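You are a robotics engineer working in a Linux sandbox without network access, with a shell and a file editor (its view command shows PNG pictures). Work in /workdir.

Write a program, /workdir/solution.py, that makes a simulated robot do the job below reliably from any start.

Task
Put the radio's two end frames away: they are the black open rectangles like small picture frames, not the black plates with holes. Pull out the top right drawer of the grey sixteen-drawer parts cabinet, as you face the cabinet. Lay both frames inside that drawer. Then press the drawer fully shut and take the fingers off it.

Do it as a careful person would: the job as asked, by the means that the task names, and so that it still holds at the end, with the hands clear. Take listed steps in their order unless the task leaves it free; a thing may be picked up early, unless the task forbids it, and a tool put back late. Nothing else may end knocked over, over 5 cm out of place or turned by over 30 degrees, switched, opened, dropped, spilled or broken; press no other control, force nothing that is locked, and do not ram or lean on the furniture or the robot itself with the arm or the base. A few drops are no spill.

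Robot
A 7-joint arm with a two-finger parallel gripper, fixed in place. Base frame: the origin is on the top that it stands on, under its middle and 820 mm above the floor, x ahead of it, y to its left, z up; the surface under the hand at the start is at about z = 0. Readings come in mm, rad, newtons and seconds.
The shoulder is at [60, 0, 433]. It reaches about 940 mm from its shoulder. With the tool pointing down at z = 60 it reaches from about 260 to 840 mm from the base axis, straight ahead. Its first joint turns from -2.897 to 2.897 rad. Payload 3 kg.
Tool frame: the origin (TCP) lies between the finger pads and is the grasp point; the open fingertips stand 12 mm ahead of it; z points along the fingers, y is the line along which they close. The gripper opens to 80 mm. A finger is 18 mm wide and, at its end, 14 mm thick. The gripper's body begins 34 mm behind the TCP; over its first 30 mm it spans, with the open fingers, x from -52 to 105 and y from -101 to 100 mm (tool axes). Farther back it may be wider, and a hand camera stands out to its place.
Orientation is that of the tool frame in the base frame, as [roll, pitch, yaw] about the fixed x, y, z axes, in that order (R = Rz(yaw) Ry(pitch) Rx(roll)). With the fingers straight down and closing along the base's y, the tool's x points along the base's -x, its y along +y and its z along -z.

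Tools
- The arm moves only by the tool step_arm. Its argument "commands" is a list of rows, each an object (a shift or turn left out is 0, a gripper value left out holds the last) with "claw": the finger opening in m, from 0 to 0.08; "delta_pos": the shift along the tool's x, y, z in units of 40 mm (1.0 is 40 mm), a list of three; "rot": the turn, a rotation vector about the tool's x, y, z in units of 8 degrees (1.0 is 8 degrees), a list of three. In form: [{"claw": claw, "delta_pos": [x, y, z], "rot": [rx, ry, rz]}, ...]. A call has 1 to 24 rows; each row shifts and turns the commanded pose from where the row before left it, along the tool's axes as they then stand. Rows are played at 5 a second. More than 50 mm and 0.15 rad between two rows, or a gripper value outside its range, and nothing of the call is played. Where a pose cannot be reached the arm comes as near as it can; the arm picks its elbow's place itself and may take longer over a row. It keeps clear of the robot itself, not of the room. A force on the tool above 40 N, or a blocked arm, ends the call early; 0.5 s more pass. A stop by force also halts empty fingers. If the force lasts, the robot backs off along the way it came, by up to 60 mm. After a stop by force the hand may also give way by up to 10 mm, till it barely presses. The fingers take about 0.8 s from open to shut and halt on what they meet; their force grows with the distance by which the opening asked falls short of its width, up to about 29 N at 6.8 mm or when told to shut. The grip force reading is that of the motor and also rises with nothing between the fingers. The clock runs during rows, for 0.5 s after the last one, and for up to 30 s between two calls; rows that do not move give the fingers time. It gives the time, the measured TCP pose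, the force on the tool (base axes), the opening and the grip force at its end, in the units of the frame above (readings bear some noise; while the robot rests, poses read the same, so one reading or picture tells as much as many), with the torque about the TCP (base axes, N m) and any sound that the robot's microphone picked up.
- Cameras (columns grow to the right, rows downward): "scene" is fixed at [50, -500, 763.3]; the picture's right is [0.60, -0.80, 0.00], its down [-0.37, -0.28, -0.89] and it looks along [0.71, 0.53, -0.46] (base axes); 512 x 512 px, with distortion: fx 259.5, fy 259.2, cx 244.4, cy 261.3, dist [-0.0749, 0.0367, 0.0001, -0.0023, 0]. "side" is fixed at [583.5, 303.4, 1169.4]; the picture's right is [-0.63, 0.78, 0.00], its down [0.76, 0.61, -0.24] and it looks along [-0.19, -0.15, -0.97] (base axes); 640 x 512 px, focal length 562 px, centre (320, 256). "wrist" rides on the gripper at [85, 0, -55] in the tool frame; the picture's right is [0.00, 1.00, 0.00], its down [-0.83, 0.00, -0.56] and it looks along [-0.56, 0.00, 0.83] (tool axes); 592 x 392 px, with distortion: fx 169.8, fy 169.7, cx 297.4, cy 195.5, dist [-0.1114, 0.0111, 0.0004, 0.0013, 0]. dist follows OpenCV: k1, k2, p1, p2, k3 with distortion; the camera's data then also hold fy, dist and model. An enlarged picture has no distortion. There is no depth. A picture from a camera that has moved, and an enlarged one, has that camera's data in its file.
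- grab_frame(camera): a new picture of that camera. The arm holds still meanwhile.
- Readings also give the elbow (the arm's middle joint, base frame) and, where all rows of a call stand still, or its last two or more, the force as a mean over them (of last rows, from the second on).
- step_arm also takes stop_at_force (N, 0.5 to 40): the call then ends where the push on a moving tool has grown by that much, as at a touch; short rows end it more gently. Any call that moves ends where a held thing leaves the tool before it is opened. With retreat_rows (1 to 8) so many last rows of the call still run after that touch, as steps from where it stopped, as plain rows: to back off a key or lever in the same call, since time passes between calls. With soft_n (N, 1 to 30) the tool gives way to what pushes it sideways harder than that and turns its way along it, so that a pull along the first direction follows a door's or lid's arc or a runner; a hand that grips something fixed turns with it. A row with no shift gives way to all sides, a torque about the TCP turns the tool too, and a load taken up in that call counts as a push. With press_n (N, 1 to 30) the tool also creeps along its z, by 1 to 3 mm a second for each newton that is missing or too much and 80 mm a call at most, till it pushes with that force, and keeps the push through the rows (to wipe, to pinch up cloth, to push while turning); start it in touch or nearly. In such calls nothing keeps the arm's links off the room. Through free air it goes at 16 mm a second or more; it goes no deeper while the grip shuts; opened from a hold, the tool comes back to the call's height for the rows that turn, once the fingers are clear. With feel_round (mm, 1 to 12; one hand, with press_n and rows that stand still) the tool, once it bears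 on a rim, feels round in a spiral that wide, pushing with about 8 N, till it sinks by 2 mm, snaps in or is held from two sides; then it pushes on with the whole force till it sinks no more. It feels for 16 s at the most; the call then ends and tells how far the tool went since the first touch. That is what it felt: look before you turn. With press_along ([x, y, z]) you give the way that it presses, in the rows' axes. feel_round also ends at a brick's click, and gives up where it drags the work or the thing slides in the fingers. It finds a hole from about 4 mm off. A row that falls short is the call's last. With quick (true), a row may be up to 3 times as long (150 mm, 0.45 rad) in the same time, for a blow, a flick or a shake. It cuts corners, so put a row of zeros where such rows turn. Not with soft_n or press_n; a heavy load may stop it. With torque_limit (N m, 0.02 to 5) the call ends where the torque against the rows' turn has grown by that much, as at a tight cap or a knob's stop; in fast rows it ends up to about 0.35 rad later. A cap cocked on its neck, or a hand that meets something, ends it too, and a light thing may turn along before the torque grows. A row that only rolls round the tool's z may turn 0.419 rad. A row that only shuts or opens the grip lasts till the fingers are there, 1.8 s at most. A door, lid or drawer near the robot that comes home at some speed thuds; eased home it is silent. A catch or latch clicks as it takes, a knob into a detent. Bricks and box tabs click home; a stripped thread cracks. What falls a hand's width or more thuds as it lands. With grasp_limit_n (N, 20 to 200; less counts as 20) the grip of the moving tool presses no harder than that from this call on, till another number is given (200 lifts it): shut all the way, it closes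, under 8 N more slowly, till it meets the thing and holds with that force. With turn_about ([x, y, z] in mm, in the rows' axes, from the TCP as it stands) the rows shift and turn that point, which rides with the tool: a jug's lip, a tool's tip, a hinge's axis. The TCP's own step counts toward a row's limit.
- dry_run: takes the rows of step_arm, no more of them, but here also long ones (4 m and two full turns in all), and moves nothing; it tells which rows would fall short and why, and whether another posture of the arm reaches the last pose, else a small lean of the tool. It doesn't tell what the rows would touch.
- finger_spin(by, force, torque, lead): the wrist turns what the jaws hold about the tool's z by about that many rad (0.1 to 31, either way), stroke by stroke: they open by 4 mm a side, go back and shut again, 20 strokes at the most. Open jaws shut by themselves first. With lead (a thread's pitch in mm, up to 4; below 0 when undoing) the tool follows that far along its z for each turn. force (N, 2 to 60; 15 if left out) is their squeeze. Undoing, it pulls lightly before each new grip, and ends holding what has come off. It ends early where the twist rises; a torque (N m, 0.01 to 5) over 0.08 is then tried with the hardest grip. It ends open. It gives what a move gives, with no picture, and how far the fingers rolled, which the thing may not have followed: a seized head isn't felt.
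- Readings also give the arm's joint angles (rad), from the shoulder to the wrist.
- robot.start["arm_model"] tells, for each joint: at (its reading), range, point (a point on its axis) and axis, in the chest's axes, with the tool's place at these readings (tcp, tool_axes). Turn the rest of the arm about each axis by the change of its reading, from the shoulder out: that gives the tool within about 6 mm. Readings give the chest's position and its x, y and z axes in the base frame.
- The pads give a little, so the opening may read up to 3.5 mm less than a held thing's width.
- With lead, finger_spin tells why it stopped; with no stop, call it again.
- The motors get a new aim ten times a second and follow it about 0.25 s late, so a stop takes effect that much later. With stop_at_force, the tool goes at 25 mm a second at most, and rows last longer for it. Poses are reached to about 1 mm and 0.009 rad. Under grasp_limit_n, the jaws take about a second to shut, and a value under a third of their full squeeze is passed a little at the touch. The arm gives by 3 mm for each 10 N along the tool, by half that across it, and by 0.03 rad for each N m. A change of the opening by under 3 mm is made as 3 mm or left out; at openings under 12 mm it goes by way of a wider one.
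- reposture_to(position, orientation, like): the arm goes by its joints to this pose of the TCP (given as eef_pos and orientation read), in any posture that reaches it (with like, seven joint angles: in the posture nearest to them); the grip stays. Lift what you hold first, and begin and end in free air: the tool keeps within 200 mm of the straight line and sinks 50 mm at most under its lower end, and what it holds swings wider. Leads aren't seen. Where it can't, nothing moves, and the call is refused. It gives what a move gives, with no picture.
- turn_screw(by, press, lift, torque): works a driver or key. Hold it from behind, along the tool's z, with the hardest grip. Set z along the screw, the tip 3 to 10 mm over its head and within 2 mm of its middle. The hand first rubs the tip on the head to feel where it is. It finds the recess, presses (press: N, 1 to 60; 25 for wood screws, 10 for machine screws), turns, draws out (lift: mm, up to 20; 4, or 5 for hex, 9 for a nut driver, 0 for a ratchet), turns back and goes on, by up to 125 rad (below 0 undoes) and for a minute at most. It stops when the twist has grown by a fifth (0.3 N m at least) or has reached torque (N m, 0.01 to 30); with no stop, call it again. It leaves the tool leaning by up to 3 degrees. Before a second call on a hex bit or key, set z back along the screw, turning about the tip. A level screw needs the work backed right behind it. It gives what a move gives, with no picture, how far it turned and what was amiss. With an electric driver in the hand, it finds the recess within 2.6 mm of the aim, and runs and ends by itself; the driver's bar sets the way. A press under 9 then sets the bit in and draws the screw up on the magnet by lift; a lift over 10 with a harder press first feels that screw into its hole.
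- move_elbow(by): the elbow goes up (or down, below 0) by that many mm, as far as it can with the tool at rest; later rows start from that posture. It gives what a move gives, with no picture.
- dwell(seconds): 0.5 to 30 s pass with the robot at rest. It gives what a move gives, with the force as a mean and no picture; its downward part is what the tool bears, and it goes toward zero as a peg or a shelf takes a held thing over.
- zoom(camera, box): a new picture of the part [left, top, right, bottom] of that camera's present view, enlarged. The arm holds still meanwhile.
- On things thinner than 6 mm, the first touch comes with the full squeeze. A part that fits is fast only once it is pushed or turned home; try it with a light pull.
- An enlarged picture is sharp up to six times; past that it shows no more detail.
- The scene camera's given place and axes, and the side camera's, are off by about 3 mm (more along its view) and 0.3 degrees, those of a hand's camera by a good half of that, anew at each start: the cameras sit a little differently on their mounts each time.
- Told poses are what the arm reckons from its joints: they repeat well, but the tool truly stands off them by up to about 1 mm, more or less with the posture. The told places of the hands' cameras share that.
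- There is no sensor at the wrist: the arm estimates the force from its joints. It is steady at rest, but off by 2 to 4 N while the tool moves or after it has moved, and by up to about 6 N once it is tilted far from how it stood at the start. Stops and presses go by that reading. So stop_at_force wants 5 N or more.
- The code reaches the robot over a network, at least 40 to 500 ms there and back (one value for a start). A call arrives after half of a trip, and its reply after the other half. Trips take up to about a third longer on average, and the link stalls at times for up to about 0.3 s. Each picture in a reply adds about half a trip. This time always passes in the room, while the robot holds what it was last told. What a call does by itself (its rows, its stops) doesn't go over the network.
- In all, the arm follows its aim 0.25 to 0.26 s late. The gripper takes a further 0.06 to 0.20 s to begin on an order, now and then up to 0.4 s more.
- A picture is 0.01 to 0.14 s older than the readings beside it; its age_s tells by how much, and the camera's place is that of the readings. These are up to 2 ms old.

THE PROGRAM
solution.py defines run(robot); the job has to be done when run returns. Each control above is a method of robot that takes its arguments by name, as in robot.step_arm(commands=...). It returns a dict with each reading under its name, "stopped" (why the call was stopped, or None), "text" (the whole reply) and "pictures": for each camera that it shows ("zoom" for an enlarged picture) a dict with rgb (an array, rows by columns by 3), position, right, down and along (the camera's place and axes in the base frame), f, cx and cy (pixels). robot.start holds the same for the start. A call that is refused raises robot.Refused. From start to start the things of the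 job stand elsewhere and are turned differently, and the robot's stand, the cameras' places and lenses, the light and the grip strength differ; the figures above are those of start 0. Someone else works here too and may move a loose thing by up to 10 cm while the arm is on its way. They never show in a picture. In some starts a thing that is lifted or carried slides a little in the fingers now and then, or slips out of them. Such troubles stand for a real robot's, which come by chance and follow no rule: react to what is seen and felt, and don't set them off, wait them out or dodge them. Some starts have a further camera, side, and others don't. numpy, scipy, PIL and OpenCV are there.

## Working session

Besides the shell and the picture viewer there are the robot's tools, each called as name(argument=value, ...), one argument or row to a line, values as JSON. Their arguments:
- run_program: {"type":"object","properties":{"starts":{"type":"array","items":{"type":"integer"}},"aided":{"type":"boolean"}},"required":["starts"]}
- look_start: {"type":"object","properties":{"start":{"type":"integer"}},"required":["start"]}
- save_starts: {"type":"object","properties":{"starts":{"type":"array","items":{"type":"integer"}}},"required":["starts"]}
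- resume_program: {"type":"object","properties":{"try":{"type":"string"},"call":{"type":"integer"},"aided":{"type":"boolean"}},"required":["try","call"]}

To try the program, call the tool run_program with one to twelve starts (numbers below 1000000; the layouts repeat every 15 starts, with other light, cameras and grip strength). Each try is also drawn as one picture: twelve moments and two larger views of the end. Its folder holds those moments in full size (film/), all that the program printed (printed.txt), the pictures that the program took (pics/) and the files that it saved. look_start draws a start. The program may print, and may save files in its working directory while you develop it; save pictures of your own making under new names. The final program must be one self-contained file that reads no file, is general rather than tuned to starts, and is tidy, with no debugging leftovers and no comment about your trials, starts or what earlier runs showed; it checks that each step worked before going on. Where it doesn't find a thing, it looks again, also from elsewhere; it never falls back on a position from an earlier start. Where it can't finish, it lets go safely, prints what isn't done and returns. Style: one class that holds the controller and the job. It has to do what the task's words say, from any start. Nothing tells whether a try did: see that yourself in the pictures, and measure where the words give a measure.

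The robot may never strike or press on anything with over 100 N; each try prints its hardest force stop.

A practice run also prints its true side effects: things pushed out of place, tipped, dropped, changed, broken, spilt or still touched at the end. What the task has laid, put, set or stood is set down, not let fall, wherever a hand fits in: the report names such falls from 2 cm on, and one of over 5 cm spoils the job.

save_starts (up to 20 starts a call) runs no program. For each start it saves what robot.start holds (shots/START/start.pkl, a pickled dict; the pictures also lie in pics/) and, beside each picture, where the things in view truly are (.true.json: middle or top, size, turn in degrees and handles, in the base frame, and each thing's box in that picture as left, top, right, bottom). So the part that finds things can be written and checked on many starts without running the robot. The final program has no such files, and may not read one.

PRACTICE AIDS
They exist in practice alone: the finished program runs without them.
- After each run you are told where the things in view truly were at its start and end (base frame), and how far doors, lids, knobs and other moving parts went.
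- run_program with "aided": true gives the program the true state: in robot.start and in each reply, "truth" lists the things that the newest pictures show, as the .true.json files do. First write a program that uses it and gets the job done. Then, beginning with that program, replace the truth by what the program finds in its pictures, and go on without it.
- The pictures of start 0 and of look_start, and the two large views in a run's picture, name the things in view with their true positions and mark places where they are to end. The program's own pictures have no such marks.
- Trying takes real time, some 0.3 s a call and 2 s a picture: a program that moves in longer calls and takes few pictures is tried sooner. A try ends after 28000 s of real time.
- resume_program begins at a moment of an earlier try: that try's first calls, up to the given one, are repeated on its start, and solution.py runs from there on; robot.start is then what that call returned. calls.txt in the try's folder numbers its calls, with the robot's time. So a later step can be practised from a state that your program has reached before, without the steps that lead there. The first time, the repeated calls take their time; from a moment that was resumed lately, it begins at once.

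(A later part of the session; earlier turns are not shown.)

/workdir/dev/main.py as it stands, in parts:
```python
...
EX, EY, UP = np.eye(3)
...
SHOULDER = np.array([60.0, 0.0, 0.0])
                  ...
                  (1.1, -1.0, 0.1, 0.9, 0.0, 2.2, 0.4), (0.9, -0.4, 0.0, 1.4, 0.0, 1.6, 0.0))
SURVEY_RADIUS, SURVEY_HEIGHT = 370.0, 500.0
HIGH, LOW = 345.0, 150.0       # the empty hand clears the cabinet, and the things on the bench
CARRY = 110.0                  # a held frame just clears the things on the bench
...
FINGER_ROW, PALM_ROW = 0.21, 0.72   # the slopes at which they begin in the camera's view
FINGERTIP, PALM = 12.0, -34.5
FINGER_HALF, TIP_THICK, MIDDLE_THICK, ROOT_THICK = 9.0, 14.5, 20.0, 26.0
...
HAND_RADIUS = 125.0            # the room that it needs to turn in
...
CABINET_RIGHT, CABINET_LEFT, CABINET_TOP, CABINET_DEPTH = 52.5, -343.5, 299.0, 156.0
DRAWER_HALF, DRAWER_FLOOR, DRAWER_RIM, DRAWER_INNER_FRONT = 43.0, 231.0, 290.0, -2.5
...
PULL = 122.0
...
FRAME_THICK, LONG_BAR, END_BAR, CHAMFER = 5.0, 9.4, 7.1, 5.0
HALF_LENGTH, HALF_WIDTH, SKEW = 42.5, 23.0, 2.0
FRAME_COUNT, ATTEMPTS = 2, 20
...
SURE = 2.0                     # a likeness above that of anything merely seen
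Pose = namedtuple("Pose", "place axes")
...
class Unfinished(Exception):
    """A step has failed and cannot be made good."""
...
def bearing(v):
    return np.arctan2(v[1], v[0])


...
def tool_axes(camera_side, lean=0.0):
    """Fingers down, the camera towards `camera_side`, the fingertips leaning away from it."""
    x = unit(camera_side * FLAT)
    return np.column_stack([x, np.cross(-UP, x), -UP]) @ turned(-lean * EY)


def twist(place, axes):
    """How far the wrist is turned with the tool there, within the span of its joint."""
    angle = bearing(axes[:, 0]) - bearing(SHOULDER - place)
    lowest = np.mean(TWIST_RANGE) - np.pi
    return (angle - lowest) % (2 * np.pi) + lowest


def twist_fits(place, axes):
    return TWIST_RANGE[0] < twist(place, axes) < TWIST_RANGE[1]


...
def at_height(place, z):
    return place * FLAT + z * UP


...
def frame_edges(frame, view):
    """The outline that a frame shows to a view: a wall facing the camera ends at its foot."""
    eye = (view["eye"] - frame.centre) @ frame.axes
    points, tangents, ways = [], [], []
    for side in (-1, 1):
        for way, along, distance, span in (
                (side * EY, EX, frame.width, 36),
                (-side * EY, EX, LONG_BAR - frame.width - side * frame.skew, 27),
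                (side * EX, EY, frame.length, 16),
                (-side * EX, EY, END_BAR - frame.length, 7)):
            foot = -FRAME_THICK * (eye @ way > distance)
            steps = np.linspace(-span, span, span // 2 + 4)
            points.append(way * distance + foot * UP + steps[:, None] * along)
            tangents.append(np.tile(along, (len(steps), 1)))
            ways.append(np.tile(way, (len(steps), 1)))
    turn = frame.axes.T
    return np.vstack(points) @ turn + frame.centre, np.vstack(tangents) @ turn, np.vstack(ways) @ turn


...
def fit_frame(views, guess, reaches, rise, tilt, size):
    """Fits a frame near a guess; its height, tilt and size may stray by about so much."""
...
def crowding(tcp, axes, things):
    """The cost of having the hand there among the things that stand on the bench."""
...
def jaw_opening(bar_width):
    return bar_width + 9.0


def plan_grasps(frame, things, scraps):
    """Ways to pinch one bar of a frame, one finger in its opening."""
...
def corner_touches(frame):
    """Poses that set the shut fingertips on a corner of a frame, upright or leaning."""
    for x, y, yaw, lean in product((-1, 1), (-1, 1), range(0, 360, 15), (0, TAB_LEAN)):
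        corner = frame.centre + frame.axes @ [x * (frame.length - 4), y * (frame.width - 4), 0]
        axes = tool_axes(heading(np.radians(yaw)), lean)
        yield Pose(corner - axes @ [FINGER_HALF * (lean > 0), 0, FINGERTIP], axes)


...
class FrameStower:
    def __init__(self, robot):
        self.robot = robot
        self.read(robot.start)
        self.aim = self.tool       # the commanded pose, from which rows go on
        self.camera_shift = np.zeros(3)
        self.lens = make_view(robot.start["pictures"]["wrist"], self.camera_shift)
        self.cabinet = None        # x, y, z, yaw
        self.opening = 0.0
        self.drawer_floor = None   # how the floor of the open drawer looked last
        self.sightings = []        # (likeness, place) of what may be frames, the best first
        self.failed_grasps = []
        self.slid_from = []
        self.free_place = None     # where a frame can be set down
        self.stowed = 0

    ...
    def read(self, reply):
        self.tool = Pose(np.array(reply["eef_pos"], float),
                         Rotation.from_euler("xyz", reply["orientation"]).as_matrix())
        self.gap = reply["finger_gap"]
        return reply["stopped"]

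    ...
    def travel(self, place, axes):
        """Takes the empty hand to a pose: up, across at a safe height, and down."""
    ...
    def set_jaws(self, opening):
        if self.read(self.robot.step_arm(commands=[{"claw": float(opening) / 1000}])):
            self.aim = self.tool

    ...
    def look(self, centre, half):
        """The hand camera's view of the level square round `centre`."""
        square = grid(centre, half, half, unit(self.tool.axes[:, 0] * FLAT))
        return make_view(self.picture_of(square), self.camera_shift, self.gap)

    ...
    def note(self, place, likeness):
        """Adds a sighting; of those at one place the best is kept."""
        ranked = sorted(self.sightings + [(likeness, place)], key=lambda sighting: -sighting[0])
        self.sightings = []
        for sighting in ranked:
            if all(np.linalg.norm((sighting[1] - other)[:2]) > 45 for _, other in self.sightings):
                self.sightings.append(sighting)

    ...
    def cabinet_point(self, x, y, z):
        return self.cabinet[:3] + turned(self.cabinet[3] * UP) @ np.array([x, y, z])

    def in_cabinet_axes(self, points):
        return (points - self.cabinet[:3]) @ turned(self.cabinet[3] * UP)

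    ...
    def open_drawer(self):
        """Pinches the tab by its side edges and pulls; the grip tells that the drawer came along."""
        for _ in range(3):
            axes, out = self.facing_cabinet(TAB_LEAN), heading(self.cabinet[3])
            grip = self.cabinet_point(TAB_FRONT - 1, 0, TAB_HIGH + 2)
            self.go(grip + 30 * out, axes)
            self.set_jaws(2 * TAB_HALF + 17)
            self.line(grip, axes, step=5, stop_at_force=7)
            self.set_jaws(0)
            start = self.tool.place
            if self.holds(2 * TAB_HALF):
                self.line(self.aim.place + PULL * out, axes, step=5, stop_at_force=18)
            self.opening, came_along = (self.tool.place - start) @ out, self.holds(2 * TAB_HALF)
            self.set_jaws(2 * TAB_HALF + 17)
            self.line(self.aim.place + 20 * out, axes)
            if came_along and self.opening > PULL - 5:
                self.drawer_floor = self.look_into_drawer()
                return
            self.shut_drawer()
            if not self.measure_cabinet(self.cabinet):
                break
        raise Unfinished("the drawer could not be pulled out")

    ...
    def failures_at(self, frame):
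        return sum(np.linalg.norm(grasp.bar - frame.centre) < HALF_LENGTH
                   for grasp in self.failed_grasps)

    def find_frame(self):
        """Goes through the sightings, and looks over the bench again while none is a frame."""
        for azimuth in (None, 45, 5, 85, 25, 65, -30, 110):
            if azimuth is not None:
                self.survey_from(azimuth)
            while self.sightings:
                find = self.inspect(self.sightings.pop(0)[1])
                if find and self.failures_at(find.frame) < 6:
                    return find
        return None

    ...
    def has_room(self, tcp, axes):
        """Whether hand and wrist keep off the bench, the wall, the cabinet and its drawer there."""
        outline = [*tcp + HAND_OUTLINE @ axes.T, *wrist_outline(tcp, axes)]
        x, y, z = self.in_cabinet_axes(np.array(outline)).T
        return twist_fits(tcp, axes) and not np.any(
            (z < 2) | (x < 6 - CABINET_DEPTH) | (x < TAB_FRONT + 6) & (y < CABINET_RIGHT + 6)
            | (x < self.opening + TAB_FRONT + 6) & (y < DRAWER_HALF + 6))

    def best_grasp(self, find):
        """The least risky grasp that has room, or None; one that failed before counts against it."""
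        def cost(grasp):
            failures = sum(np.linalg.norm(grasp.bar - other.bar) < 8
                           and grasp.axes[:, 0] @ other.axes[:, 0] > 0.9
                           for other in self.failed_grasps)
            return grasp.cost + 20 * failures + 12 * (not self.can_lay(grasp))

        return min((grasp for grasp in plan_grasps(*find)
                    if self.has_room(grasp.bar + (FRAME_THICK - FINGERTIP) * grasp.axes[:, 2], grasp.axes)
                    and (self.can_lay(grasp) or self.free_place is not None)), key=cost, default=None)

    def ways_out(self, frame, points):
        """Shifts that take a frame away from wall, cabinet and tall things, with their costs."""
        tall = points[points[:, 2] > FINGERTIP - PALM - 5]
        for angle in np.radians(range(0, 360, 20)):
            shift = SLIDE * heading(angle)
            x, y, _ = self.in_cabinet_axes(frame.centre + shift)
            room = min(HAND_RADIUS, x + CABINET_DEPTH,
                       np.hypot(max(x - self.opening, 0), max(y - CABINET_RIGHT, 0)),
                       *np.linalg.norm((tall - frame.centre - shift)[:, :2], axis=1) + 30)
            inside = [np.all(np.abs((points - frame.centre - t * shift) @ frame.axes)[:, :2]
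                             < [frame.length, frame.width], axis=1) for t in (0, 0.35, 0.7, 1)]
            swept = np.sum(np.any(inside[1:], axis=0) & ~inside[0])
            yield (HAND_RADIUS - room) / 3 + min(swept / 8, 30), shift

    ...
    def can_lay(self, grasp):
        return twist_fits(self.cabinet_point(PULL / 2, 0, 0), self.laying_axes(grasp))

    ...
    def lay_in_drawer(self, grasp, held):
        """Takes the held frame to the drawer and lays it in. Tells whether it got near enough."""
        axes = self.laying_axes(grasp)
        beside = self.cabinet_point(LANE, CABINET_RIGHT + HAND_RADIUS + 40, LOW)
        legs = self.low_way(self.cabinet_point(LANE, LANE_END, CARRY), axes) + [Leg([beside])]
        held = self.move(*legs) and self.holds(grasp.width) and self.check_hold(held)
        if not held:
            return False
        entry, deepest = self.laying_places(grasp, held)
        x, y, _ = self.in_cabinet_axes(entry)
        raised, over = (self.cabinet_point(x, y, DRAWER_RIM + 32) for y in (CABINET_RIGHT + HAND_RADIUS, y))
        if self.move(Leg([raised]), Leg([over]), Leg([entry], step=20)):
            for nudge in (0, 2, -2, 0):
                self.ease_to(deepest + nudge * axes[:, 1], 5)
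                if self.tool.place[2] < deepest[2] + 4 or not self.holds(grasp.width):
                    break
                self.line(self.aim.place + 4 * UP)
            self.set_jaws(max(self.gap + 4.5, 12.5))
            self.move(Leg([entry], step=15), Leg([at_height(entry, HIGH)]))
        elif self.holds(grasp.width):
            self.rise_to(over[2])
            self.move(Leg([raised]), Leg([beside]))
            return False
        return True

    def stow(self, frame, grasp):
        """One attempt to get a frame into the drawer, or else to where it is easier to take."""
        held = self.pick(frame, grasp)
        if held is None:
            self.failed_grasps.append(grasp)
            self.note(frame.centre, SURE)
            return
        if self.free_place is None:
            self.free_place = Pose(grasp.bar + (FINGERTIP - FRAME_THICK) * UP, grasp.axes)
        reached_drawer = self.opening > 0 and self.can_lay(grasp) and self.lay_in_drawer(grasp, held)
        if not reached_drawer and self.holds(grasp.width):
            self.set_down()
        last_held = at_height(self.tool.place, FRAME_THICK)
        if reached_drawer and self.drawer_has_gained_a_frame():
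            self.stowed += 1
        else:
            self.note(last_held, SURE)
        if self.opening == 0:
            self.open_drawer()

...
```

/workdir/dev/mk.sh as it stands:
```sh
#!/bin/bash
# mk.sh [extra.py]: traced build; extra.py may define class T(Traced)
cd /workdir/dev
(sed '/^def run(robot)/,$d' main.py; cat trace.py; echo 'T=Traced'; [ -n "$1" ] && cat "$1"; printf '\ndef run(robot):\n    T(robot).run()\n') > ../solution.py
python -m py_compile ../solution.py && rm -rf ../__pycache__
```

```bash
cd /workdir; ls runs | tail -20; cat dev/trace.py; cat dev/exp10.py
```

```text
028_start12
028_start55
029_start11
030_start3
030_start4
030_start97
031_start3
031_start4
032_start200
032_start201
032_start202
032_start203
032_start204
032_start205
032_start206
032_start207
033_start2
034_start3
034_start4
034_start97

class Traced(FrameStower):
    def p(self,*a): print(*[np.round(x,1).tolist() if isinstance(x,(np.ndarray,np.floating,float)) else x for x in a],end=' | ')
    def read(self,reply):
        st=super().read(reply); t=reply['text']
        if st and getattr(self,'quiet',0)==0 or (st and ('left the tool' in t or '40' in str(st))):
            self.p('STOP',t[6:11],np.round(self.tool.place).astype(int).tolist(),str(st)[:70])
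        return st
    def move(self,*legs,**o):
        self.quiet='stop_at_force' in o
        ok=super().move(*legs,**o); q=self.quiet; self.quiet=0
        if not ok and not q: self.p('SHORT',self.tool.place,legs[-1].places[-1])
        return ok
    def pick(self,frame,grasp):
        held=super().pick(frame,grasp)
        self.p('\npick',np.round(grasp.bar).astype(int).tolist(),'c%d w%.0f'%(grasp.cost,grasp.width),held.centre[2] if held else None)
        return held
    def check_hold(self,held):
        global fit_frame
        ff=fit_frame; got=[]
        def f(*a): got.append(ff(*a)); return got[-1]
        fit_frame=f; r=super().check_hold(held); fit_frame=ff
        s=seen_from(self.tool,got[0][0]); self.p('hand %.2f'%got[0][1],s.centre[2]-held.centre[2],np.degrees(np.arccos(-s.axes[2,2])),'' if r else 'SLID')
        return r
    def set_jaws(self,o):
        if self.cabinet is not None and self.tool.place[2]>240 and 0<o<20 and self.gap<14 and self.tool.place[2]<300: self.p('z',self.tool.place[2])
        super().set_jaws(o)
    def drawer_has_gained_a_frame(self):
        b=self.drawer_floor; r=super().drawer_has_gained_a_frame(); c=self.drawer_floor-b
        self.p('dark',int(np.sum(c-np.median(c)<-0.5))); return r
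    def inspect(self,place):
        r=super().inspect(place)
        if not r: self.p('none at',np.round(place).astype(int).tolist())
        elif np.linalg.norm((r[0].centre-place)[:2])>15: self.p('found off',np.round(r[0].centre).astype(int).tolist(),np.degrees(np.arccos(r[0].axes[2,2])))
        return r
    def shut_drawer(self):
        if self.stowed<2: self.p('SHUT')
        super().shut_drawer()
    def slide_clear(self,find,limit):
        r=super().slide_clear(find,limit)
        self.p('\nslide',limit,r,np.round(self.in_cabinet_axes(self.tool.place)).astype(int).tolist() if r else '',round(np.degrees(np.arccos(min(1,-self.tool.axes[2,2])))) if r else ''); return r

def _chain(reading,q):
    m=reading['arm_model']; P=[np.array(p,float) for p in m['point']]; A=[unit(a) for a in m['axis']]
    for k in reversed(range(7)):
        T=turned((q[k]-m['at'][k])*A[k])
        for j in range(k+1,7): P[j]=P[k]+T@(P[j]-P[k]); A[j]=T@A[j]
    return np.array(P)+reading['chest position'],np.array(A)
def _wrist(W,a6,a5):
    pts=[]; b=np.cross(a6,a5)
    for t in np.linspace(0,2*np.pi,16,endpoint=False):
        r=np.cos(t)*a5+np.sin(t)*b
        for y,rad in ((-52,40),(-30,52),(40,52),(80,55),(110,52),(130,40)): pts.append(W+y*a6+rad*r)
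    return np.array(pts)
def _bd(p,lo,hi):
    d=np.maximum(np.array(lo)-p,p-np.array(hi)); out=np.linalg.norm(np.maximum(d,0),axis=1)
    return np.where(out>0,out,d.max(axis=1)).min()
_Tr=Traced
class Traced(_Tr):
    worst=(999,); j5=0
    def watch(self,reply):
        if getattr(self,'cabinet',None) is not None:
            q=reply['joint angles']; P,A=_chain(self.robot.start,q); p=self.in_cabinet_axes(_wrist(P[5],A[5],A[4]))
            c=min(_bd(p,(0,-43,231),(self.opening+17,43,290)),_bd(p,(-156,-343,0),(0,52.5,299)))
            if c<self.worst[0]: self.worst=(round(c),np.round(self.in_cabinet_axes(np.array(reply['eef_pos']))).tolist(),round(q[4],2))
        for l in reply['text'].splitlines():
            if 'leant' in l or 'thud' in l: self.p('TEXT',reply['text'][6:11],l[:60])
    def read(self,reply):
        self.watch(reply); return super().read(reply)
    def run(self):
        super().run(); self.p('wrist',self.worst)
# deliberate drops at given places (cabinet x,y,z of the tool), after the in-hand check
ATTEMPTS=24
class Proxy:
    def __init__(s,r): s.r=r; s.Refused=r.Refused; s.start=r.start; s.truth=[]
    def __getattr__(s,n):
        f=getattr(s.r,n)
        def g(**k):
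            r=f(**k)
            if n=='zoom' and 'truth' in r: s.truth=[t for t in r['truth'] if t['name']=='end frame']
            return r
        return g
class T(Traced):
    def __init__(s,robot):
        super().__init__(Proxy(robot)); s.todo=list(DROPS[int(abs(robot.start['eef_pos'][0])*10)%len(DROPS)]); s.low=999
    def c(s,p): return np.round(s.in_cabinet_axes(np.array(p,float))).astype(int).tolist()
    def check_hold(s,held):
        r=super().check_hold(held)
        if r and s.todo:
            x,y,z=s.todo.pop(0)
            s.move(Leg([s.cabinet_point(56,177,322)]),Leg([s.cabinet_point(x,y,max(z,322))])); s.line(s.cabinet_point(x,y,z))
            s.robot.step_arm(commands=[{'claw':0.03},{}]); s.robot.step_arm(commands=[{'claw':0.0}]); s.p('DROP',x,y,z)
            s.line(s.cabinet_point(x,y,HIGH)); s.drop_at=s.tool.place
            return None
        return r
    def read(s,reply):
        s.low=min(getattr(s,'low',999),reply['eef_pos'][2]); return super().read(reply)
    def inspect(s,place):
        r=FrameStower.inspect(s,place)
        tr=[(s.c(t['centre']),t.get('tilt')) for t in s.robot.truth if t['centre'][2]<225 or t['centre'][2]>245]
        if r:
            e=min([np.linalg.norm(np.array(t['centre'])+[0,0,2]-r[0].centre) for t in s.robot.truth]+[99])
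            s.p('got',s.c(r[0].centre),round(np.degrees(np.arccos(min(1,r[0].axes[2,2])))),tr if e>4 else '')
        else: s.p('NONE',s.c(place),tr)
        return r
    def pick(self,frame,grasp):
        self.low=999; held=FrameStower.pick(self,frame,grasp)
        self.p('\npick c%d w%.0f t%.0f'%(grasp.cost,grasp.width,np.degrees(np.arccos(min(1,-grasp.axes[2,2])))),held.centre[2] if held else 'FAIL z%.1f'%self.low,'' if self.can_lay(grasp) else 'NOLAY')
        return held
DROPS=[[(56,170,322),(56,140,322),(56,100,322),(56,75,322)]]
```

```bash
cd /workdir; ls runs/034_start4; cat runs/034_start4/printed.txt | head -40; tail -5 runs/034_start4/calls.txt; for f in runs/034_start4/*.json runs/034_start4/*.txt; do echo $f; wc $f; done
```

```text
calls.txt
film
film.png
pics
printed.txt
solution.py
got [174, 521, 5] 1  | 
pick c1 w11 t0 8.9  | hand 0.95 0.1 2.1  | DROP 56 170 322 | got [61, 269, 21] 24  | z 247.5 | 
pick c3 w7 t24 3.9  | hand 0.97 0.3 2.3  | DROP 56 140 322 | got [183, 68, 4] 3  | 
slide 80.0 True [230, 110, 93] 20 | got [247, 69, 6] 3  | 
pick c0 w12 t0 6.9  | hand 0.94 2.0 1.4  | DROP 56 100 322 | NONE [57, 101, 6] [([58, -58, 4], 0), ([20, 478, 6], 5)] | got [19, 480, 8] 3  | 
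pick c28 w7 t0 8.4  | hand 1.00 0.3 0.2  | DROP 56 75 322 | got [11, 216, 10] 8  | 
pick c1 w11 t0 5.1  | hand 0.96 1.4 5.2  | z 256.6 | dark 2131 | NONE [403, -54, 51] [([58, -58, 4], 0)] | NONE [55, -58, 5] [([58, -58, 4], 0)] | NONE [55, -57, 5] [([58, -58, 4], 0)] | NONE [93, -46, 50] [([58, -58, 4], 0)] | NONE [64, -45, 27] [([58, -58, 4], 0)] | NONE [54, -59, 5] [([58, -58, 4], 0)] | SHUT | got [56, -57, 6] 1  | 
slide 80.0 True [154, -84, 91] 0 | got [116, -57, 6] 1  | 
pick c13 w7 t0 7.1  | got [134, 533, 6] 1  | 
pick c0 w11 t0 7.0  | hand 0.89 0.9 3.0  | z 256.0 | dark 1798 | wrist (47, [7.0, 217.0, 150.0], 0.48) | 355 600.6 s step_arm
356 603.0 s step_arm
357 604.0 s step_arm
358 605.1 s step_arm
359 606.7 s step_arm
runs/034_start4/*.json
runs/034_start4/calls.txt
 359 1436 6992 runs/034_start4/calls.txt
runs/034_start4/printed.txt
   9  253 1039 runs/034_start4/printed.txtwc: 'runs/034_start4/*.json': No such file or directory
```

```bash
cd /workdir; cp dev/main.py dev/main_v5.py; awk 'length>100{print FILENAME": "FNR": "length": "$0}' dev/main.py; python -m pyflakes dev/main.py 2>&1 | head; cat runs/034_start97/printed.txt; echo; cat runs/034_start3/printed.txt
```

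```text
dev/main.py: 144: 101:     polar = [(bearing(p - SHOULDER), np.linalg.norm((p - SHOULDER)[:2]), p[2]) for p in (start, end)]
dev/main.py: 155: 101:     return Pose(SHOULDER + SURVEY_RADIUS * out + SURVEY_HEIGHT * UP, tool_axes(-out, np.radians(15)))
dev/main.py: 179: 102:     fingers = (y > FINGER_ROW) & (np.abs(x) < 0.2 + view["gap"] / 170 + np.maximum(0.6 * y - 0.25, 0))
dev/main.py: 439: 102:     return np.vstack(points) @ turn + frame.centre, np.vstack(tangents) @ turn, np.vstack(ways) @ turn
dev/main.py: 448: 104:     return frame._replace(centre=(frame.centre - pose.place) @ pose.axes, axes=pose.axes.T @ frame.axes)
dev/main.py: 482: 101:     """The likeliest frame near a place, lying flat or aslant on something; None if there is none."""
dev/main.py: 587: 101:             in_the_way = np.sum((x < FINGER_HALF + 2) & (y < jaw_opening(width) / 2 + TIP_THICK + 2))
dev/main.py: 715: 107:         box = [left, top, int(np.clip(u.max(), left + 40, columns)), int(np.clip(v.max(), top + 40, rows))]
dev/main.py: 807: 101:         """Pinches the tab by its side edges and pulls; the grip tells that the drawer came along."""
dev/main.py: 920: 101:         """The least risky grasp that has room, or None; one that failed before counts against it."""
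dev/main.py: 928: 106:                     if self.has_room(grasp.bar + (FRAME_THICK - FINGERTIP) * grasp.axes[:, 2], grasp.axes)
dev/main.py: 929: 102:                     and (self.can_lay(grasp) or self.free_place is not None)), key=cost, default=None)
dev/main.py: 949: 105:         plans = [(cost + max(crowding(touch.place + t * shift, touch.axes, things) for t in (0, 0.5, 1)),
dev/main.py: 951: 108:                  for cost, shift in sorted(self.ways_out(frame, things[0]), key=lambda way: way[0])[tries:3]
dev/main.py: 1019: 102:         seen, share = fit_frame([self.look(expected.centre, 55)], expected, (6, 3, 1.5), 3, 0.06, 0.1)
dev/main.py: 1058: 108:         raised, over = (self.cabinet_point(x, y, DRAWER_RIM + 32) for y in (CABINET_RIGHT + HAND_RADIUS, y))
dev/main.py: 1082: 101:         reached_drawer = self.opening > 0 and self.can_lay(grasp) and self.lay_in_drawer(grasp, held)
dev/main.py: 1106: 104:             self.note(find.frame.centre if find else self.cabinet_point(PULL / 2, 0, FRAME_THICK), SURE)
dev/main.py: 1108: 108:             raise Unfinished("a frame lies where the hand has no room" if find else "a frame was not found")
dev/main.py: 1137: 101:             print(f"Not done: {FRAME_COUNT - self.stowed} of the end frames not laid in the drawer.")
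python3.13: No module named pyflakes
got [174, 522, 6] 0  | 
pick c1 w11 t0 8.7  | hand 1.00 0.8 0.4  | DROP 56 170 322 | got [34, 286, 9] 5  | 
pick c17 w7 t0 4.4  | hand 1.00 2.7 6.3  | DROP 56 140 322 | got [-74, 186, 5] 1  | 
slide 80.0 True [-63, 229, 131] 20 | got [-73, 186, 8] 3  | 
slide 80.0 True [-61, 230, 129] 20 | got [-74, 186, 5] 1  | 
slide 80.0 True [-62, 230, 130] 20 | got [-74, 186, 6] 1  | 
slide 80.0 False   | 
pick c101 w7 t0 FAIL z53.4 NOLAY | got [-75, 185, 0] 1 [([-73, 187, 5], 179), ([24, 467, 6], 4)] | 
slide 80.0 False   | 
pick c101 w7 t0 FAIL z53.4 NOLAY | got [-74, 185, 3] 1  | 
slide 80.0 False   | 
pick c98 w7 t0 FAIL z53.5 NOLAY | got [-74, 186, 5] 1  | 
slide 80.0 False   | 
pick c101 w7 t0 FAIL z53.3 NOLAY | got [-74, 186, 5] 1  | 
slide 80.0 False   | 
pick c101 w7 t0 FAIL z53.4 NOLAY | got [-74, 186, 5] 2  | 
slide 80.0 False   | 
pick c101 w7 t0 FAIL z53.3 NOLAY | got [-75, 185, 2] 1 [([-73, 187, 5], 179), ([24, 467, 6], 4)] | got [23, 467, 8] 4  | 
pick c0 w11 t0 5.2  | hand 0.88 3.8 1.8  | DROP 56 100 322 | got [-74, 186, 5] 2  | NONE [201, 276, 51] [([-73, 187, 5], 179), ([-99, 94, 6], 175)] | got [-100, 94, 6] 6  | 
slide 80.0 False   | SHUT | got [-100, 94, 5] 4  | 
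slide 80.0 False   | Stopped: a frame lies where the hand has no room.
Not done: 2 of the end frames not laid in the drawer.
wrist (55, [-63.0, 230.0, 151.0], -0.11) | 
got [173, 521, 7] 0  | 
pick c0 w11 t0 7.1  | hand 0.87 0.8 4.0  | DROP 56 170 322 | got [42, 279, 8] 6  | 
pick c16 w11 t0 FAIL z36.3  | got [42, 280, 9] 6  | 
pick c18 w7 t0 4.3  | hand 1.00 2.4 5.1  | DROP 56 140 322 | got [-18, 252, 9] 5  | 
pick c22 w7 t0 5.7  | hand 1.00 3.2 4.3  | DROP 56 100 322 | got [75, 24, 5] 2  | 
slide 80.0 False   | SHUT | got [75, 24, 4] 2  | 
pick c10 w7 t0 8.9  | got [134, 514, 6] 2  | STOP 364.1 [380, 291, 13] stopped in row 1: the force on the tool passed its limit at 40 N (the  | 
pick c1 w11 t0 FAIL z12.2  | got [134, 514, 6] 2  | 
pick c1 w11 t0 6.6  | hand 0.96 2.3 2.6  | DROP 56 75 322 | got [-21, 109, 6] 3  | 
slide 80.0 True [21, 114, 129] 20 | got [-21, 109, 4] 3  | 
slide 80.0 True [23, 114, 116] 20 | got [-21, 110, 4] 3  | 
slide 80.0 True [23, 114, 117] 20 | got [-21, 110, 4] 2  | 
slide 80.0 False   | SHUT | got [-21, 109, 5] 2  | 
slide 80.0 False   | Stopped: a frame lies where the hand has no room.
Not done: 2 of the end frames not laid in the drawer.
wrist (13, [23.0, 115.0, 41.0], 0.5) | 
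```

```bash
cd /workdir; awk '$2>350 && $2<372' runs/034_start3/calls.txt; ls runs/034_start3/pics | head -5
```

```text
199 351.2 s step_arm
200 354.4 s step_arm
201 355.7 s step_arm
202 355.9 s zoom
203 357.3 s step_arm
204 360.1 s step_arm
205 363.1 s step_arm
206 364.1 s step_arm
207 365.2 s step_arm
208 367.2 s step_arm
209 368.5 s step_arm
210 371.6 s step_arm
211 371.9 s zoom
000_scene.json
000_scene.png
000_side.json
000_side.png
000_wrist.json
```

```bash
cd /workdir; cat > solution.py <<'E'
def run(robot):
    print(robot.start["text"][:900])
    r = robot.dwell(seconds=0.5); print(r["eef_pos"], r["contact_force"])
    r = robot.step_arm(commands=[{"claw": 0.0}]); print(r["text"][:700])
E
```

```text
(no output)
```

resume_program(
  try="034_start3",
  call=205,
  aided=true,
)

```text
start 3: the program ran to its end; ended at 366 s after 2 calls; force stops 0; side effects: end frame is still touched; end frame was dropped, not set down; picture: runs/035_start3/film.png
truly, at the start (base frame, mm): top right parts cabinet drawer middle [141.0, 799.0, 248.0], slid to 0.0 (shut 0.0, open 125.0); end frame middle [335.0, 256.0, 4.0], turned -42.0 degrees; end frame middle [375.0, 475.0, 3.0], turned 152.0 degrees
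truly, at the end (base frame, mm): top right parts cabinet drawer middle [55.0, 712.0, 248.0], slid to 122.6 (shut 0.0, open 125.0); end frame middle [358.0, 288.0, 3.0], turned -42.0 degrees; top right parts cabinet drawer inside top [56.0, 713.0, 231.0], turned -45.0 degrees; end frame middle [375.0, 475.0, 3.0], turned 152.0 degrees; black sleeve offcut middle [381.0, 316.0, 1.0], turned -45.0 degrees; adapter cord middle [431.0, 308.0, 3.0]; thin hex nut middle [376.0, 204.0, 3.0], turned -15.0 degrees; cover screw middle [313.0, 222.0, 4.0], turned -5.0 degrees; cover screw middle [308.0, 225.0, 4.0], turned -45.0 degrees; cover screw middle [298.0, 224.0, 4.0], turned 35.0 degrees; long screw middle [268.0, 269.0, 4.0], turned -54.0 degrees; long screw middle [265.0, 271.0, 4.0], turned -53.0 degrees; long screw middle [261.0, 282.0, 4.0], turned -35.0 degrees; cover screw middle [296.0, 196.0, 4.0], turned 75.0 degrees; panel screw middle [248.0, 300.0, 5.0], turned 5.0 degrees; dark hex key middle [342.0, 159.0, 2.0], turned -77.0 degrees
truly, parts that move: top right parts cabinet drawer slides from 0 (shut) to 125 (open) mm: 0 at the start, 0 to 122.6 on the way, 122.6 at the end; top third parts cabinet drawer slides from 0 (shut) to 125 (open) mm: 0 at the start, 0 to 0 on the way, 0 at the end; top second parts cabinet drawer slides from 0 (shut) to 125 (open) mm: 0 at the start, 0 to 0 on the way, 0 at the end; second third parts cabinet drawer slides from 0 (shut) to 125 (open) mm: 0 at the start, 0 to 0 on the way, 0 at the end; second right parts cabinet drawer slides from 0 (shut) to 125 (open) mm: 0 at the start, 0 to 0 on the way, 0 at the end; second second parts cabinet drawer slides from 0 (shut) to 125 (open) mm: 0 at the start, 0 to 0 on the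 way, 0 at the end; top left parts cabinet drawer slides from 0 (shut) to 125 (open) mm: 0 at the start, 0 to 0 on the way, 0 at the end; third third parts cabinet drawer slides from 0 (shut) to 125 (open) mm: 0 at the start, 0 to 0 on the way, 0 at the end
time: 363.1
eef_pos: [380.9, 292.3, 12.1]
orientation: [3.14, 0.0, 2.405]
contact_force: [1.5, 2.6, 1.5]
ft_torque: [-0.2, 0.04, 0.17]
finger_gap: 20.7
grip_force: 0.1
joint angles: [0.73, 0.757, -0.003, 2.421, -0.066, -0.038, 1.529]
elbow: [266.8, 184.0, 606.2]
joints allow a turn about the tool's z of: [1.571, -6.109]
chest position: [0.3, 0.1, 432.8]
chest axes: [[1.0, 0.0, 0.0], [0.0, 1.0, 0.0], [0.0, 0.0, 1.0]]
stopped in row 12: the force on the tool changed by as much as was asked; the commanded pose now lies on the row's line, as far along as the tool got
[380.8, 292.3, 12.1] [1.6, 2.7, 1.0]
time: 365.5
eef_pos: [380.7, 292.3, 12.7]
orientation: [3.138, 0.0, 2.405]
contact_force: [1.7, 0.4, 2.7]
mean force: [1.39, 0.85, 2.59]
ft_torque: [0.07, 0.09, 0.09]
finger_gap: 10.5
grip_force: 31.7
joint angles: [0.73, 0.756, -0.003, 2.421, -0.066, -0.038, 1.529]
elbow: [265.9, 184.1, 606.0]
joints allow a turn about the tool's z of: [1.571, -6.109]
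chest position: [0.3, 0.1, 432.8]
chest axes: [[1.0, 0.0, 0.0], [0.0, 1.0, 0.0], [0.0, 0.0, 1.0]]
```

```bash
cd /workdir; python - <<'E'
p='dev/main.py'; s=open(p).read()
def rep(a,b):
    global s
    assert s.count(a)==1,(s.count(a),a)
    s=s.replace(a,b)
rep('''    polar = [(bearing(p - SHOULDER), np.linalg.norm((p - SHOULDER)[:2]), p[2]) for p in (start, end)]
''','''    polar = [(bearing(v), np.linalg.norm(v[:2]), v[2]) for v in (start - SHOULDER, end - SHOULDER)]
''')
rep('''    return Pose(SHOULDER + SURVEY_RADIUS * out + SURVEY_HEIGHT * UP, tool_axes(-out, np.radians(15)))
''','''    return Pose(SHOULDER + SURVEY_RADIUS * out + SURVEY_HEIGHT * UP, tool_axes(-out, SURVEY_LEAN))
''')
rep('''SURVEY_RADIUS, SURVEY_HEIGHT = 370.0, 500.0
''','''SURVEY_RADIUS, SURVEY_HEIGHT, SURVEY_LEAN = 370.0, 500.0, np.radians(15)
''')
rep('''    fingers = (y > FINGER_ROW) & (np.abs(x) < 0.2 + view["gap"] / 170 + np.maximum(0.6 * y - 0.25, 0))
''','''    finger_span = 0.2 + view["gap"] / 170 + np.maximum(0.6 * y - 0.25, 0)
    fingers = (y > FINGER_ROW) & (np.abs(x) < finger_span)
''')
rep('''    turn = frame.axes.T
    return np.vstack(points) @ turn + frame.centre, np.vstack(tangents) @ turn, np.vstack(ways) @ turn
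''','''    points, tangents, ways = (np.vstack(part) @ frame.axes.T for part in (points, tangents, ways))
    return points + frame.centre, tangents, ways
''')
rep('''    return frame._replace(centre=(frame.centre - pose.place) @ pose.axes, axes=pose.axes.T @ frame.axes)
''','''    place, axes = pose
    return frame._replace(centre=(frame.centre - place) @ axes, axes=axes.T @ frame.axes)
''')
rep('''"""The likeliest frame near a place, lying flat or aslant on something; None if there is none."""''',
    '''"""The likeliest frame near a place, lying flat or aslant on something, or None."""''')
rep('''            in_the_way = np.sum((x < FINGER_HALF + 2) & (y < jaw_opening(width) / 2 + TIP_THICK + 2))
''','''            finger_reach = jaw_opening(width) / 2 + TIP_THICK
            in_the_way = np.sum((x < FINGER_HALF + 2) & (y < finger_reach + 2))
''')
rep('''        box = [left, top, int(np.clip(u.max(), left + 40, columns)), int(np.clip(v.max(), top + 40, rows))]
        return self.robot.zoom(camera="wrist", box=box)["pictures"]["zoom"]
''','''        right = int(np.clip(u.max(), left + 40, columns))
        bottom = int(np.clip(v.max(), top + 40, rows))
        return self.robot.zoom(camera="wrist", box=[left, top, right, bottom])["pictures"]["zoom"]
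''')
rep('''"""Pinches the tab by its side edges and pulls; the grip tells that the drawer came along."""''',
    '''"""Pinches the tab by its side edges and pulls; the grip tells if the drawer came along."""''')
rep('''def twist_fits(place, axes):''','''def alike(first, second):
    """Whether two poses are all but the same."""
    return (np.linalg.norm(first.place - second.place) < 8
            and first.axes[:, 0] @ second.axes[:, 0] > 0.9)


def twist_fits(place, axes):''')
# keep twist and twist_fits together
a=s.index('def alike('); b=s.index('def twist_fits(')
blk=s[a:b]; s=s[:a]+s[b:]
rep('def twist(place, axes):',blk+'def twist(place, axes):')
a=s.index('    def best_grasp(self'); b=s.index('    def ways_out(self')
s=s[:a]+'''    def best_grasp(self, find):
        """The least risky grasp that has room, or None. Its earlier failures count against one."""
        def possible(grasp):
            tcp = grasp.bar + (FRAME_THICK - FINGERTIP) * grasp.axes[:, 2]
            return (self.has_room(tcp, grasp.axes)
                    and (self.can_lay(grasp) or self.free_place is not None))

        def cost(grasp):
            failures = sum(alike(Pose(grasp.bar, grasp.axes), pose) for pose in self.failed_grasps)
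            return grasp.cost + 20 * failures + 12 * (not self.can_lay(grasp))

        return min(filter(possible, plan_grasps(*find)), key=cost, default=None)

'''+s[b:]
rep('''        return sum(np.linalg.norm(grasp.bar - frame.centre) < HALF_LENGTH
                   for grasp in self.failed_grasps)
''','''        return sum(np.linalg.norm(place - frame.centre) < HALF_LENGTH
                   for place, _ in self.failed_grasps)

    def given_up(self, frame):
        return self.failures_at(frame) >= 6 or any(np.linalg.norm(place - frame.centre) < 25
                                                   for place in self.out_of_reach)
''')
rep('if find and self.failures_at(find.frame) < 6:','if find and not self.given_up(find.frame):')
rep('self.failed_grasps.append(grasp)','self.failed_grasps.append(Pose(grasp.bar, grasp.axes))')
rep('''        self.failed_grasps = []
        self.slid_from = []
''','''        self.failed_grasps = []    # (bar, axes)
        self.slides = []           # (where the frame lay, the pose that touched it)
        self.out_of_reach = []     # where frames lie that the hand has no room for
''')
a=s.index('    def slide_clear(self'); b=s.index('        self.set_jaws(0)\n        if self.travel(touch.place + 75')
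s=s[:a]+'''    def plan_slides(self, frame, things):
        """Ways to draw a frame along by one corner that are not yet tried: (cost, touch, shift)."""
        tried = [touch for place, touch in self.slides if np.linalg.norm(place - frame.centre) < 25]
        ways = sorted(self.ways_out(frame, things[0]), key=lambda way: way[0])[len(tried):3]
        for (cost, shift), touch in product(ways, corner_touches(frame)):
            passed = [touch.place + t * shift for t in (0, 0.5, 1)]
            if (all(self.has_room(place, touch.axes) for place in passed)
                    and not any(alike(touch, other) for other in tried)):
                risk = max(crowding(place, touch.axes, things) for place in passed)
                yield cost + risk, touch, shift

    def slide_clear(self, find, limit):
        """Draws a frame out of a tight place, if that costs less than `limit`."""
        frame, things, _ = find
        cost, touch, shift = min(self.plan_slides(frame, things), key=lambda plan: plan[0],
                                 default=(np.inf, None, None))
        if cost >= limit:
            return False
        self.slides.append((frame.centre, touch))
'''+s[b:]
rep('''        seen, share = fit_frame([self.look(expected.centre, 55)], expected, (6, 3, 1.5), 3, 0.06, 0.1)
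''','''        view = self.look(expected.centre, 55)
        seen, share = fit_frame([view], expected, (6, 3, 1.5), 3, 0.06, 0.1)
''')
rep('''        x, y, _ = self.in_cabinet_axes(entry)
        raised, over = (self.cabinet_point(x, y, DRAWER_RIM + 32) for y in (CABINET_RIGHT + HAND_RADIUS, y))
''','''        over = at_height(entry, self.cabinet[2] + DRAWER_RIM + 32)
        x, _, z = self.in_cabinet_axes(over)
        raised = self.cabinet_point(x, CABINET_RIGHT + HAND_RADIUS, z)
''')
rep('''        reached_drawer = self.opening > 0 and self.can_lay(grasp) and self.lay_in_drawer(grasp, held)
''','''        reached_drawer = (self.opening > 0 and self.can_lay(grasp)
                          and self.lay_in_drawer(grasp, held))
''')
rep('''            self.note(find.frame.centre if find else self.cabinet_point(PULL / 2, 0, FRAME_THICK), SURE)
        else:
            raise Unfinished("a frame lies where the hand has no room" if find else "a frame was not found")
''','''            under_drawer = self.cabinet_point(PULL / 2, 0, FRAME_THICK)
            self.note(find.frame.centre if find else under_drawer, SURE)
        elif find:
            self.out_of_reach.append(find.frame.centre)
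        else:
            raise Unfinished("no further frame was found that the hand has room to take")
''')
rep('''            print(f"Not done: {FRAME_COUNT - self.stowed} of the end frames not laid in the drawer.")
''','''            print(f"Not done: {self.stowed} of the {FRAME_COUNT} end frames lie in the drawer.")
''')
open(p,'w').write(s)
E
awk 'length>100{print FILENAME": "FNR": "length": "$0}' dev/main.py; python -m py_compile dev/main.py; rm -rf dev/__pycache__; diff dev/main_v5.py dev/main.py | grep -c '^[<>]'; dev/mk.sh exp10.py
```

```text
110
```

run_program(
  starts=[3,97],
  aided=true,
)

```text
start 3: the program ran to its end; ended at 779 s after 388 calls; force stops 0; side effects: end frame was dropped, not set down; end frame was dropped, not set down; picture: runs/036_start3/film.png
truly, at the start (base frame, mm): top right parts cabinet drawer middle [141.0, 799.0, 248.0], slid to 0.0 (shut 0.0, open 125.0); end frame middle [335.0, 256.0, 4.0], turned -42.0 degrees; end frame middle [375.0, 475.0, 3.0], turned 152.0 degrees
truly, at the end (base frame, mm): top right parts cabinet drawer middle [141.0, 799.0, 248.0], slid to -0.0 (shut 0.0, open 125.0); end frame middle [145.0, 784.0, 233.0], turned 45.0 degrees; end frame middle [-78.0, 836.0, 3.0], turned -61.0 degrees
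truly, parts that move: top right parts cabinet drawer slides from 0 (shut) to 125 (open) mm: 0 at the start, 0 to 122.7 on the way, -0 at the end; top third parts cabinet drawer slides from 0 (shut) to 125 (open) mm: 0 at the start, 0 to 0 on the way, 0 at the end; top second parts cabinet drawer slides from 0 (shut) to 125 (open) mm: 0 at the start, 0 to 0 on the way, 0 at the end; second third parts cabinet drawer slides from 0 (shut) to 125 (open) mm: 0 at the start, 0 to 0 on the way, 0 at the end; second right parts cabinet drawer slides from 0 (shut) to 125 (open) mm: 0 at the start, 0 to 0 on the way, 0 at the end; second second parts cabinet drawer slides from 0 (shut) to 125 (open) mm: 0 at the start, 0 to 0 on the way, 0 at the end; top left parts cabinet drawer slides from 0 (shut) to 125 (open) mm: 0 at the start, 0 to 0 on the way, 0 at the end; third third parts cabinet drawer slides from 0 (shut) to 125 (open) mm: 0 at the start, 0 to 0 on the way, 0 at the end
got [175, 521, 7] 0  | 
pick c0 w11 t0 7.4  | hand 0.97 1.4 1.7  | DROP 56 170 322 | got [48, 242, 20] 18  | z 246.7 | 
pick c10 w7 t18 3.5  | hand 0.96 2.2 0.4  | DROP 56 140 322 | got [-115, 179, 5] 0  | 
slide 80.0 True [-6, 173, 88] 0 | got [-58, 174, 4] 1  | 
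slide 43.0 True [21, 247, 89] 0 | got [-42, 217, 5] 1  | 
slide 40.2 True [65, 236, 89] 0 | got [-43, 216, 4] 1  | 
pick c13 w7 t0 8.2  | hand 0.92 0.3 0.7  | DROP 56 100 322 | NONE [57, 99, 5] [([78, -94, 3], 0), ([-7, 395, 3], 0)] | got [-9, 394, 4] 1  | 
pick c3 w7 t0 8.3  | hand 1.00 1.0 1.2  | DROP 56 75 322 | NONE [57, 74, 5] [([79, -94, 3], 0), ([58, -181, 3], 0)] | NONE [392, -41, 50] [([79, -94, 3], 0), ([58, -181, 3], 0)] | NONE [395, -58, 27] [([79, -94, 3], 0), ([58, -181, 3], 0)] | got [78, -95, 4] 1  | 
slide 80.0 False   | SHUT | got [78, -95, 5] 1  | 
slide 80.0 True [80, -136, 111] 20 | got [78, -95, 4] 1  | 
slide 80.0 True [122, -15, 92] 20 | got [127, -58, 4] 1  | 
pick c10 w11 t0 8.2  | got [136, 512, 5] 1  | 
pick c1 w11 t0 8.5  | hand 0.91 1.8 1.0  | z 257.7 | dark 2251 | SHUT | NONE [61, 0, 5] [([58, -181, 3], 0)] | Stopped: no further frame was found that the hand has room to take.
Not done: 1 of the 2 end frames lie in the drawer.
wrist (41, [-72.0, 178.0, 17.0], 0.02) |

start 97: the program ran to its end; ended at 816 s after 470 calls; force stops 2, the hardest at 40 N; side effects: screw box lid was changed; end frame was dropped, not set down; end frame was dropped, not set down; picture: runs/036_start97/film.png
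truly, at the start (base frame, mm): top right parts cabinet drawer middle [212.0, 728.0, 248.0], slid to 0.0 (shut 0.0, open 125.0); end frame middle [406.0, 185.0, 4.0], turned -42.0 degrees; end frame middle [474.0, 330.0, 5.0], turned -143.0 degrees
truly, at the end (base frame, mm): top right parts cabinet drawer middle [212.0, 728.0, 248.0], slid to -0.0 (shut 0.0, open 125.0); end frame middle [110.0, 599.0, 7.0], turned -144.0 degrees; end frame middle [119.0, 627.0, 3.0], turned -147.0 degrees
truly, parts that move: top right parts cabinet drawer slides from 0 (shut) to 125 (open) mm: 0 at the start, 0 to 122.1 on the way, -0 at the end; clear screw box lid turns from 0 (shut) to 175 (open) degrees: 95 at the start, 53.1 to 95 on the way, 53.1 at the end; top third parts cabinet drawer slides from 0 (shut) to 125 (open) mm: 0 at the start, 0 to 0 on the way, 0 at the end; top second parts cabinet drawer slides from 0 (shut) to 125 (open) mm: 0 at the start, 0 to 0 on the way, 0 at the end; second third parts cabinet drawer slides from 0 (shut) to 125 (open) mm: 0 at the start, 0 to 0 on the way, 0 at the end; second right parts cabinet drawer slides from 0 (shut) to 125 (open) mm: 0 at the start, 0 to 0 on the way, 0 at the end; second second parts cabinet drawer slides from 0 (shut) to 125 (open) mm: 0 at the start, 0 to 0 on the way, 0 at the end; top left parts cabinet drawer slides from 0 (shut) to 125 (open) mm: 0 at the start, 0 to 0 on the way, 0 at the end
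got [174, 522, 7] 0  | 
pick c1 w11 t0 8.3  | hand 0.98 4.3 2.6 SLID | got [174, 523, 5] 1  | 
pick c0 w11 t0 9.2  | hand 1.00 3.1 0.7 SLID | got [173, 532, 7] 0  | 
pick c0 w11 t0 8.3  | hand 1.00 4.6 1.1 SLID | got [173, 533, 5] 1  | 
pick c0 w11 t0 9.5  | STOP 214.2 [482, 348, 110] stopped in row 11: the held thing left the tool; the commanded pose is | SHORT [481.8, 347.7, 109.9] [310.8, 520.3, 149.3] | got [23, 467, 7] 4  | 
pick c26 w11 t0 FAIL z21.0  | got [22, 468, 7] 4  | 
pick c25 w11 t0 FAIL z24.6  | got [22, 468, 8] 4  | 
slide 57.2 True [117, 417, 95] 0 | got [67, 449, 7] 3  | 
pick c3 w7 t0 6.3  | hand 0.99 1.0 2.5  | DROP 56 170 322 | got [40, 306, 4] 1  | 
pick c8 w7 t0 FAIL z36.4  | got [40, 307, 4] 0  | 
pick c8 w7 t0 FAIL z36.3  | got [41, 307, 6] 1  | 
slide 42.2 True [45, 283, 91] 0 | got [60, 258, 4] 0  | 
pick c24 w7 t0 8.7  | hand 0.99 2.0 1.9  | DROP 56 140 322 | got [-57, 168, 8] 4  | 
pick c1 w11 t0 5.3  | hand 0.78 0.8 3.3  | DROP 56 100 322 | NONE [56, 101, 6] [([116, 429, 4], 1), ([66, 7, 4], 180)] | got [115, 429, 7] 1  | STOP 515.1 [396, 278, 12] stopped in row 1: the force on the tool passed its limit at 40 N (the  | 
pick c1 w11 t0 FAIL z12.3  | got [114, 431, 6] 0  | STOP 549.0 [436, 304, 17] stopped in row 4: the force on the tool passed its limit at 40 N (the  | 
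slide 41.5 True [70, 459, 93] 0 | got [110, 436, 5] 0  | 
pick c1 w11 t0 7.9  | hand 0.67 4.4 0.4 SLID | TEXT 589.9 heard: thud | STOP 589.9 [358, 473, 112] stopped in row 5: the held thing left the tool; the commanded pose is  | SHORT [357.6, 472.7, 112.0] [425.9, 192.5, 109.3] | got [1, 260, 9] 6  | 
pick c28 w7 t0 9.8  | hand 1.00 1.4 5.1  | DROP 56 75 322 | NONE [56, 75, 6] [([92, 20, 8], 6), ([66, 7, 4], 180)] | NONE [64, 5, 6] [([92, 20, 8], 6), ([66, 7, 4], 180)] | SHORT [-129.4, 382.4, 288.4] [-143.6, 379.5, 275.0] | NONE [393, -7, 51] [([92, 20, 8], 6), ([66, 7, 4], 180)] | NONE [201, 276, 51] [([92, 20, 8], 6), ([66, 7, 4], 180)] | SHUT | NONE [61, 0, 5] [([92, 20, 8], 6), ([66, 7, 4], 180)] | SHORT [-134.6, 380.0, 283.6] [-143.5, 379.5, 275.0] | NONE [393, -7, 51] [([92, 20, 8], 6), ([66, 7, 4], 180)] | NONE [201, 277, 51] [([92, 20, 8], 6), ([66, 7, 4], 180)] | Stopped: no further frame was found that the hand has room to take.
Not done: 0 of the 2 end frames lie in the drawer.
wrist (39, [-47.0, 184.0, 23.0], -0.05) |
```

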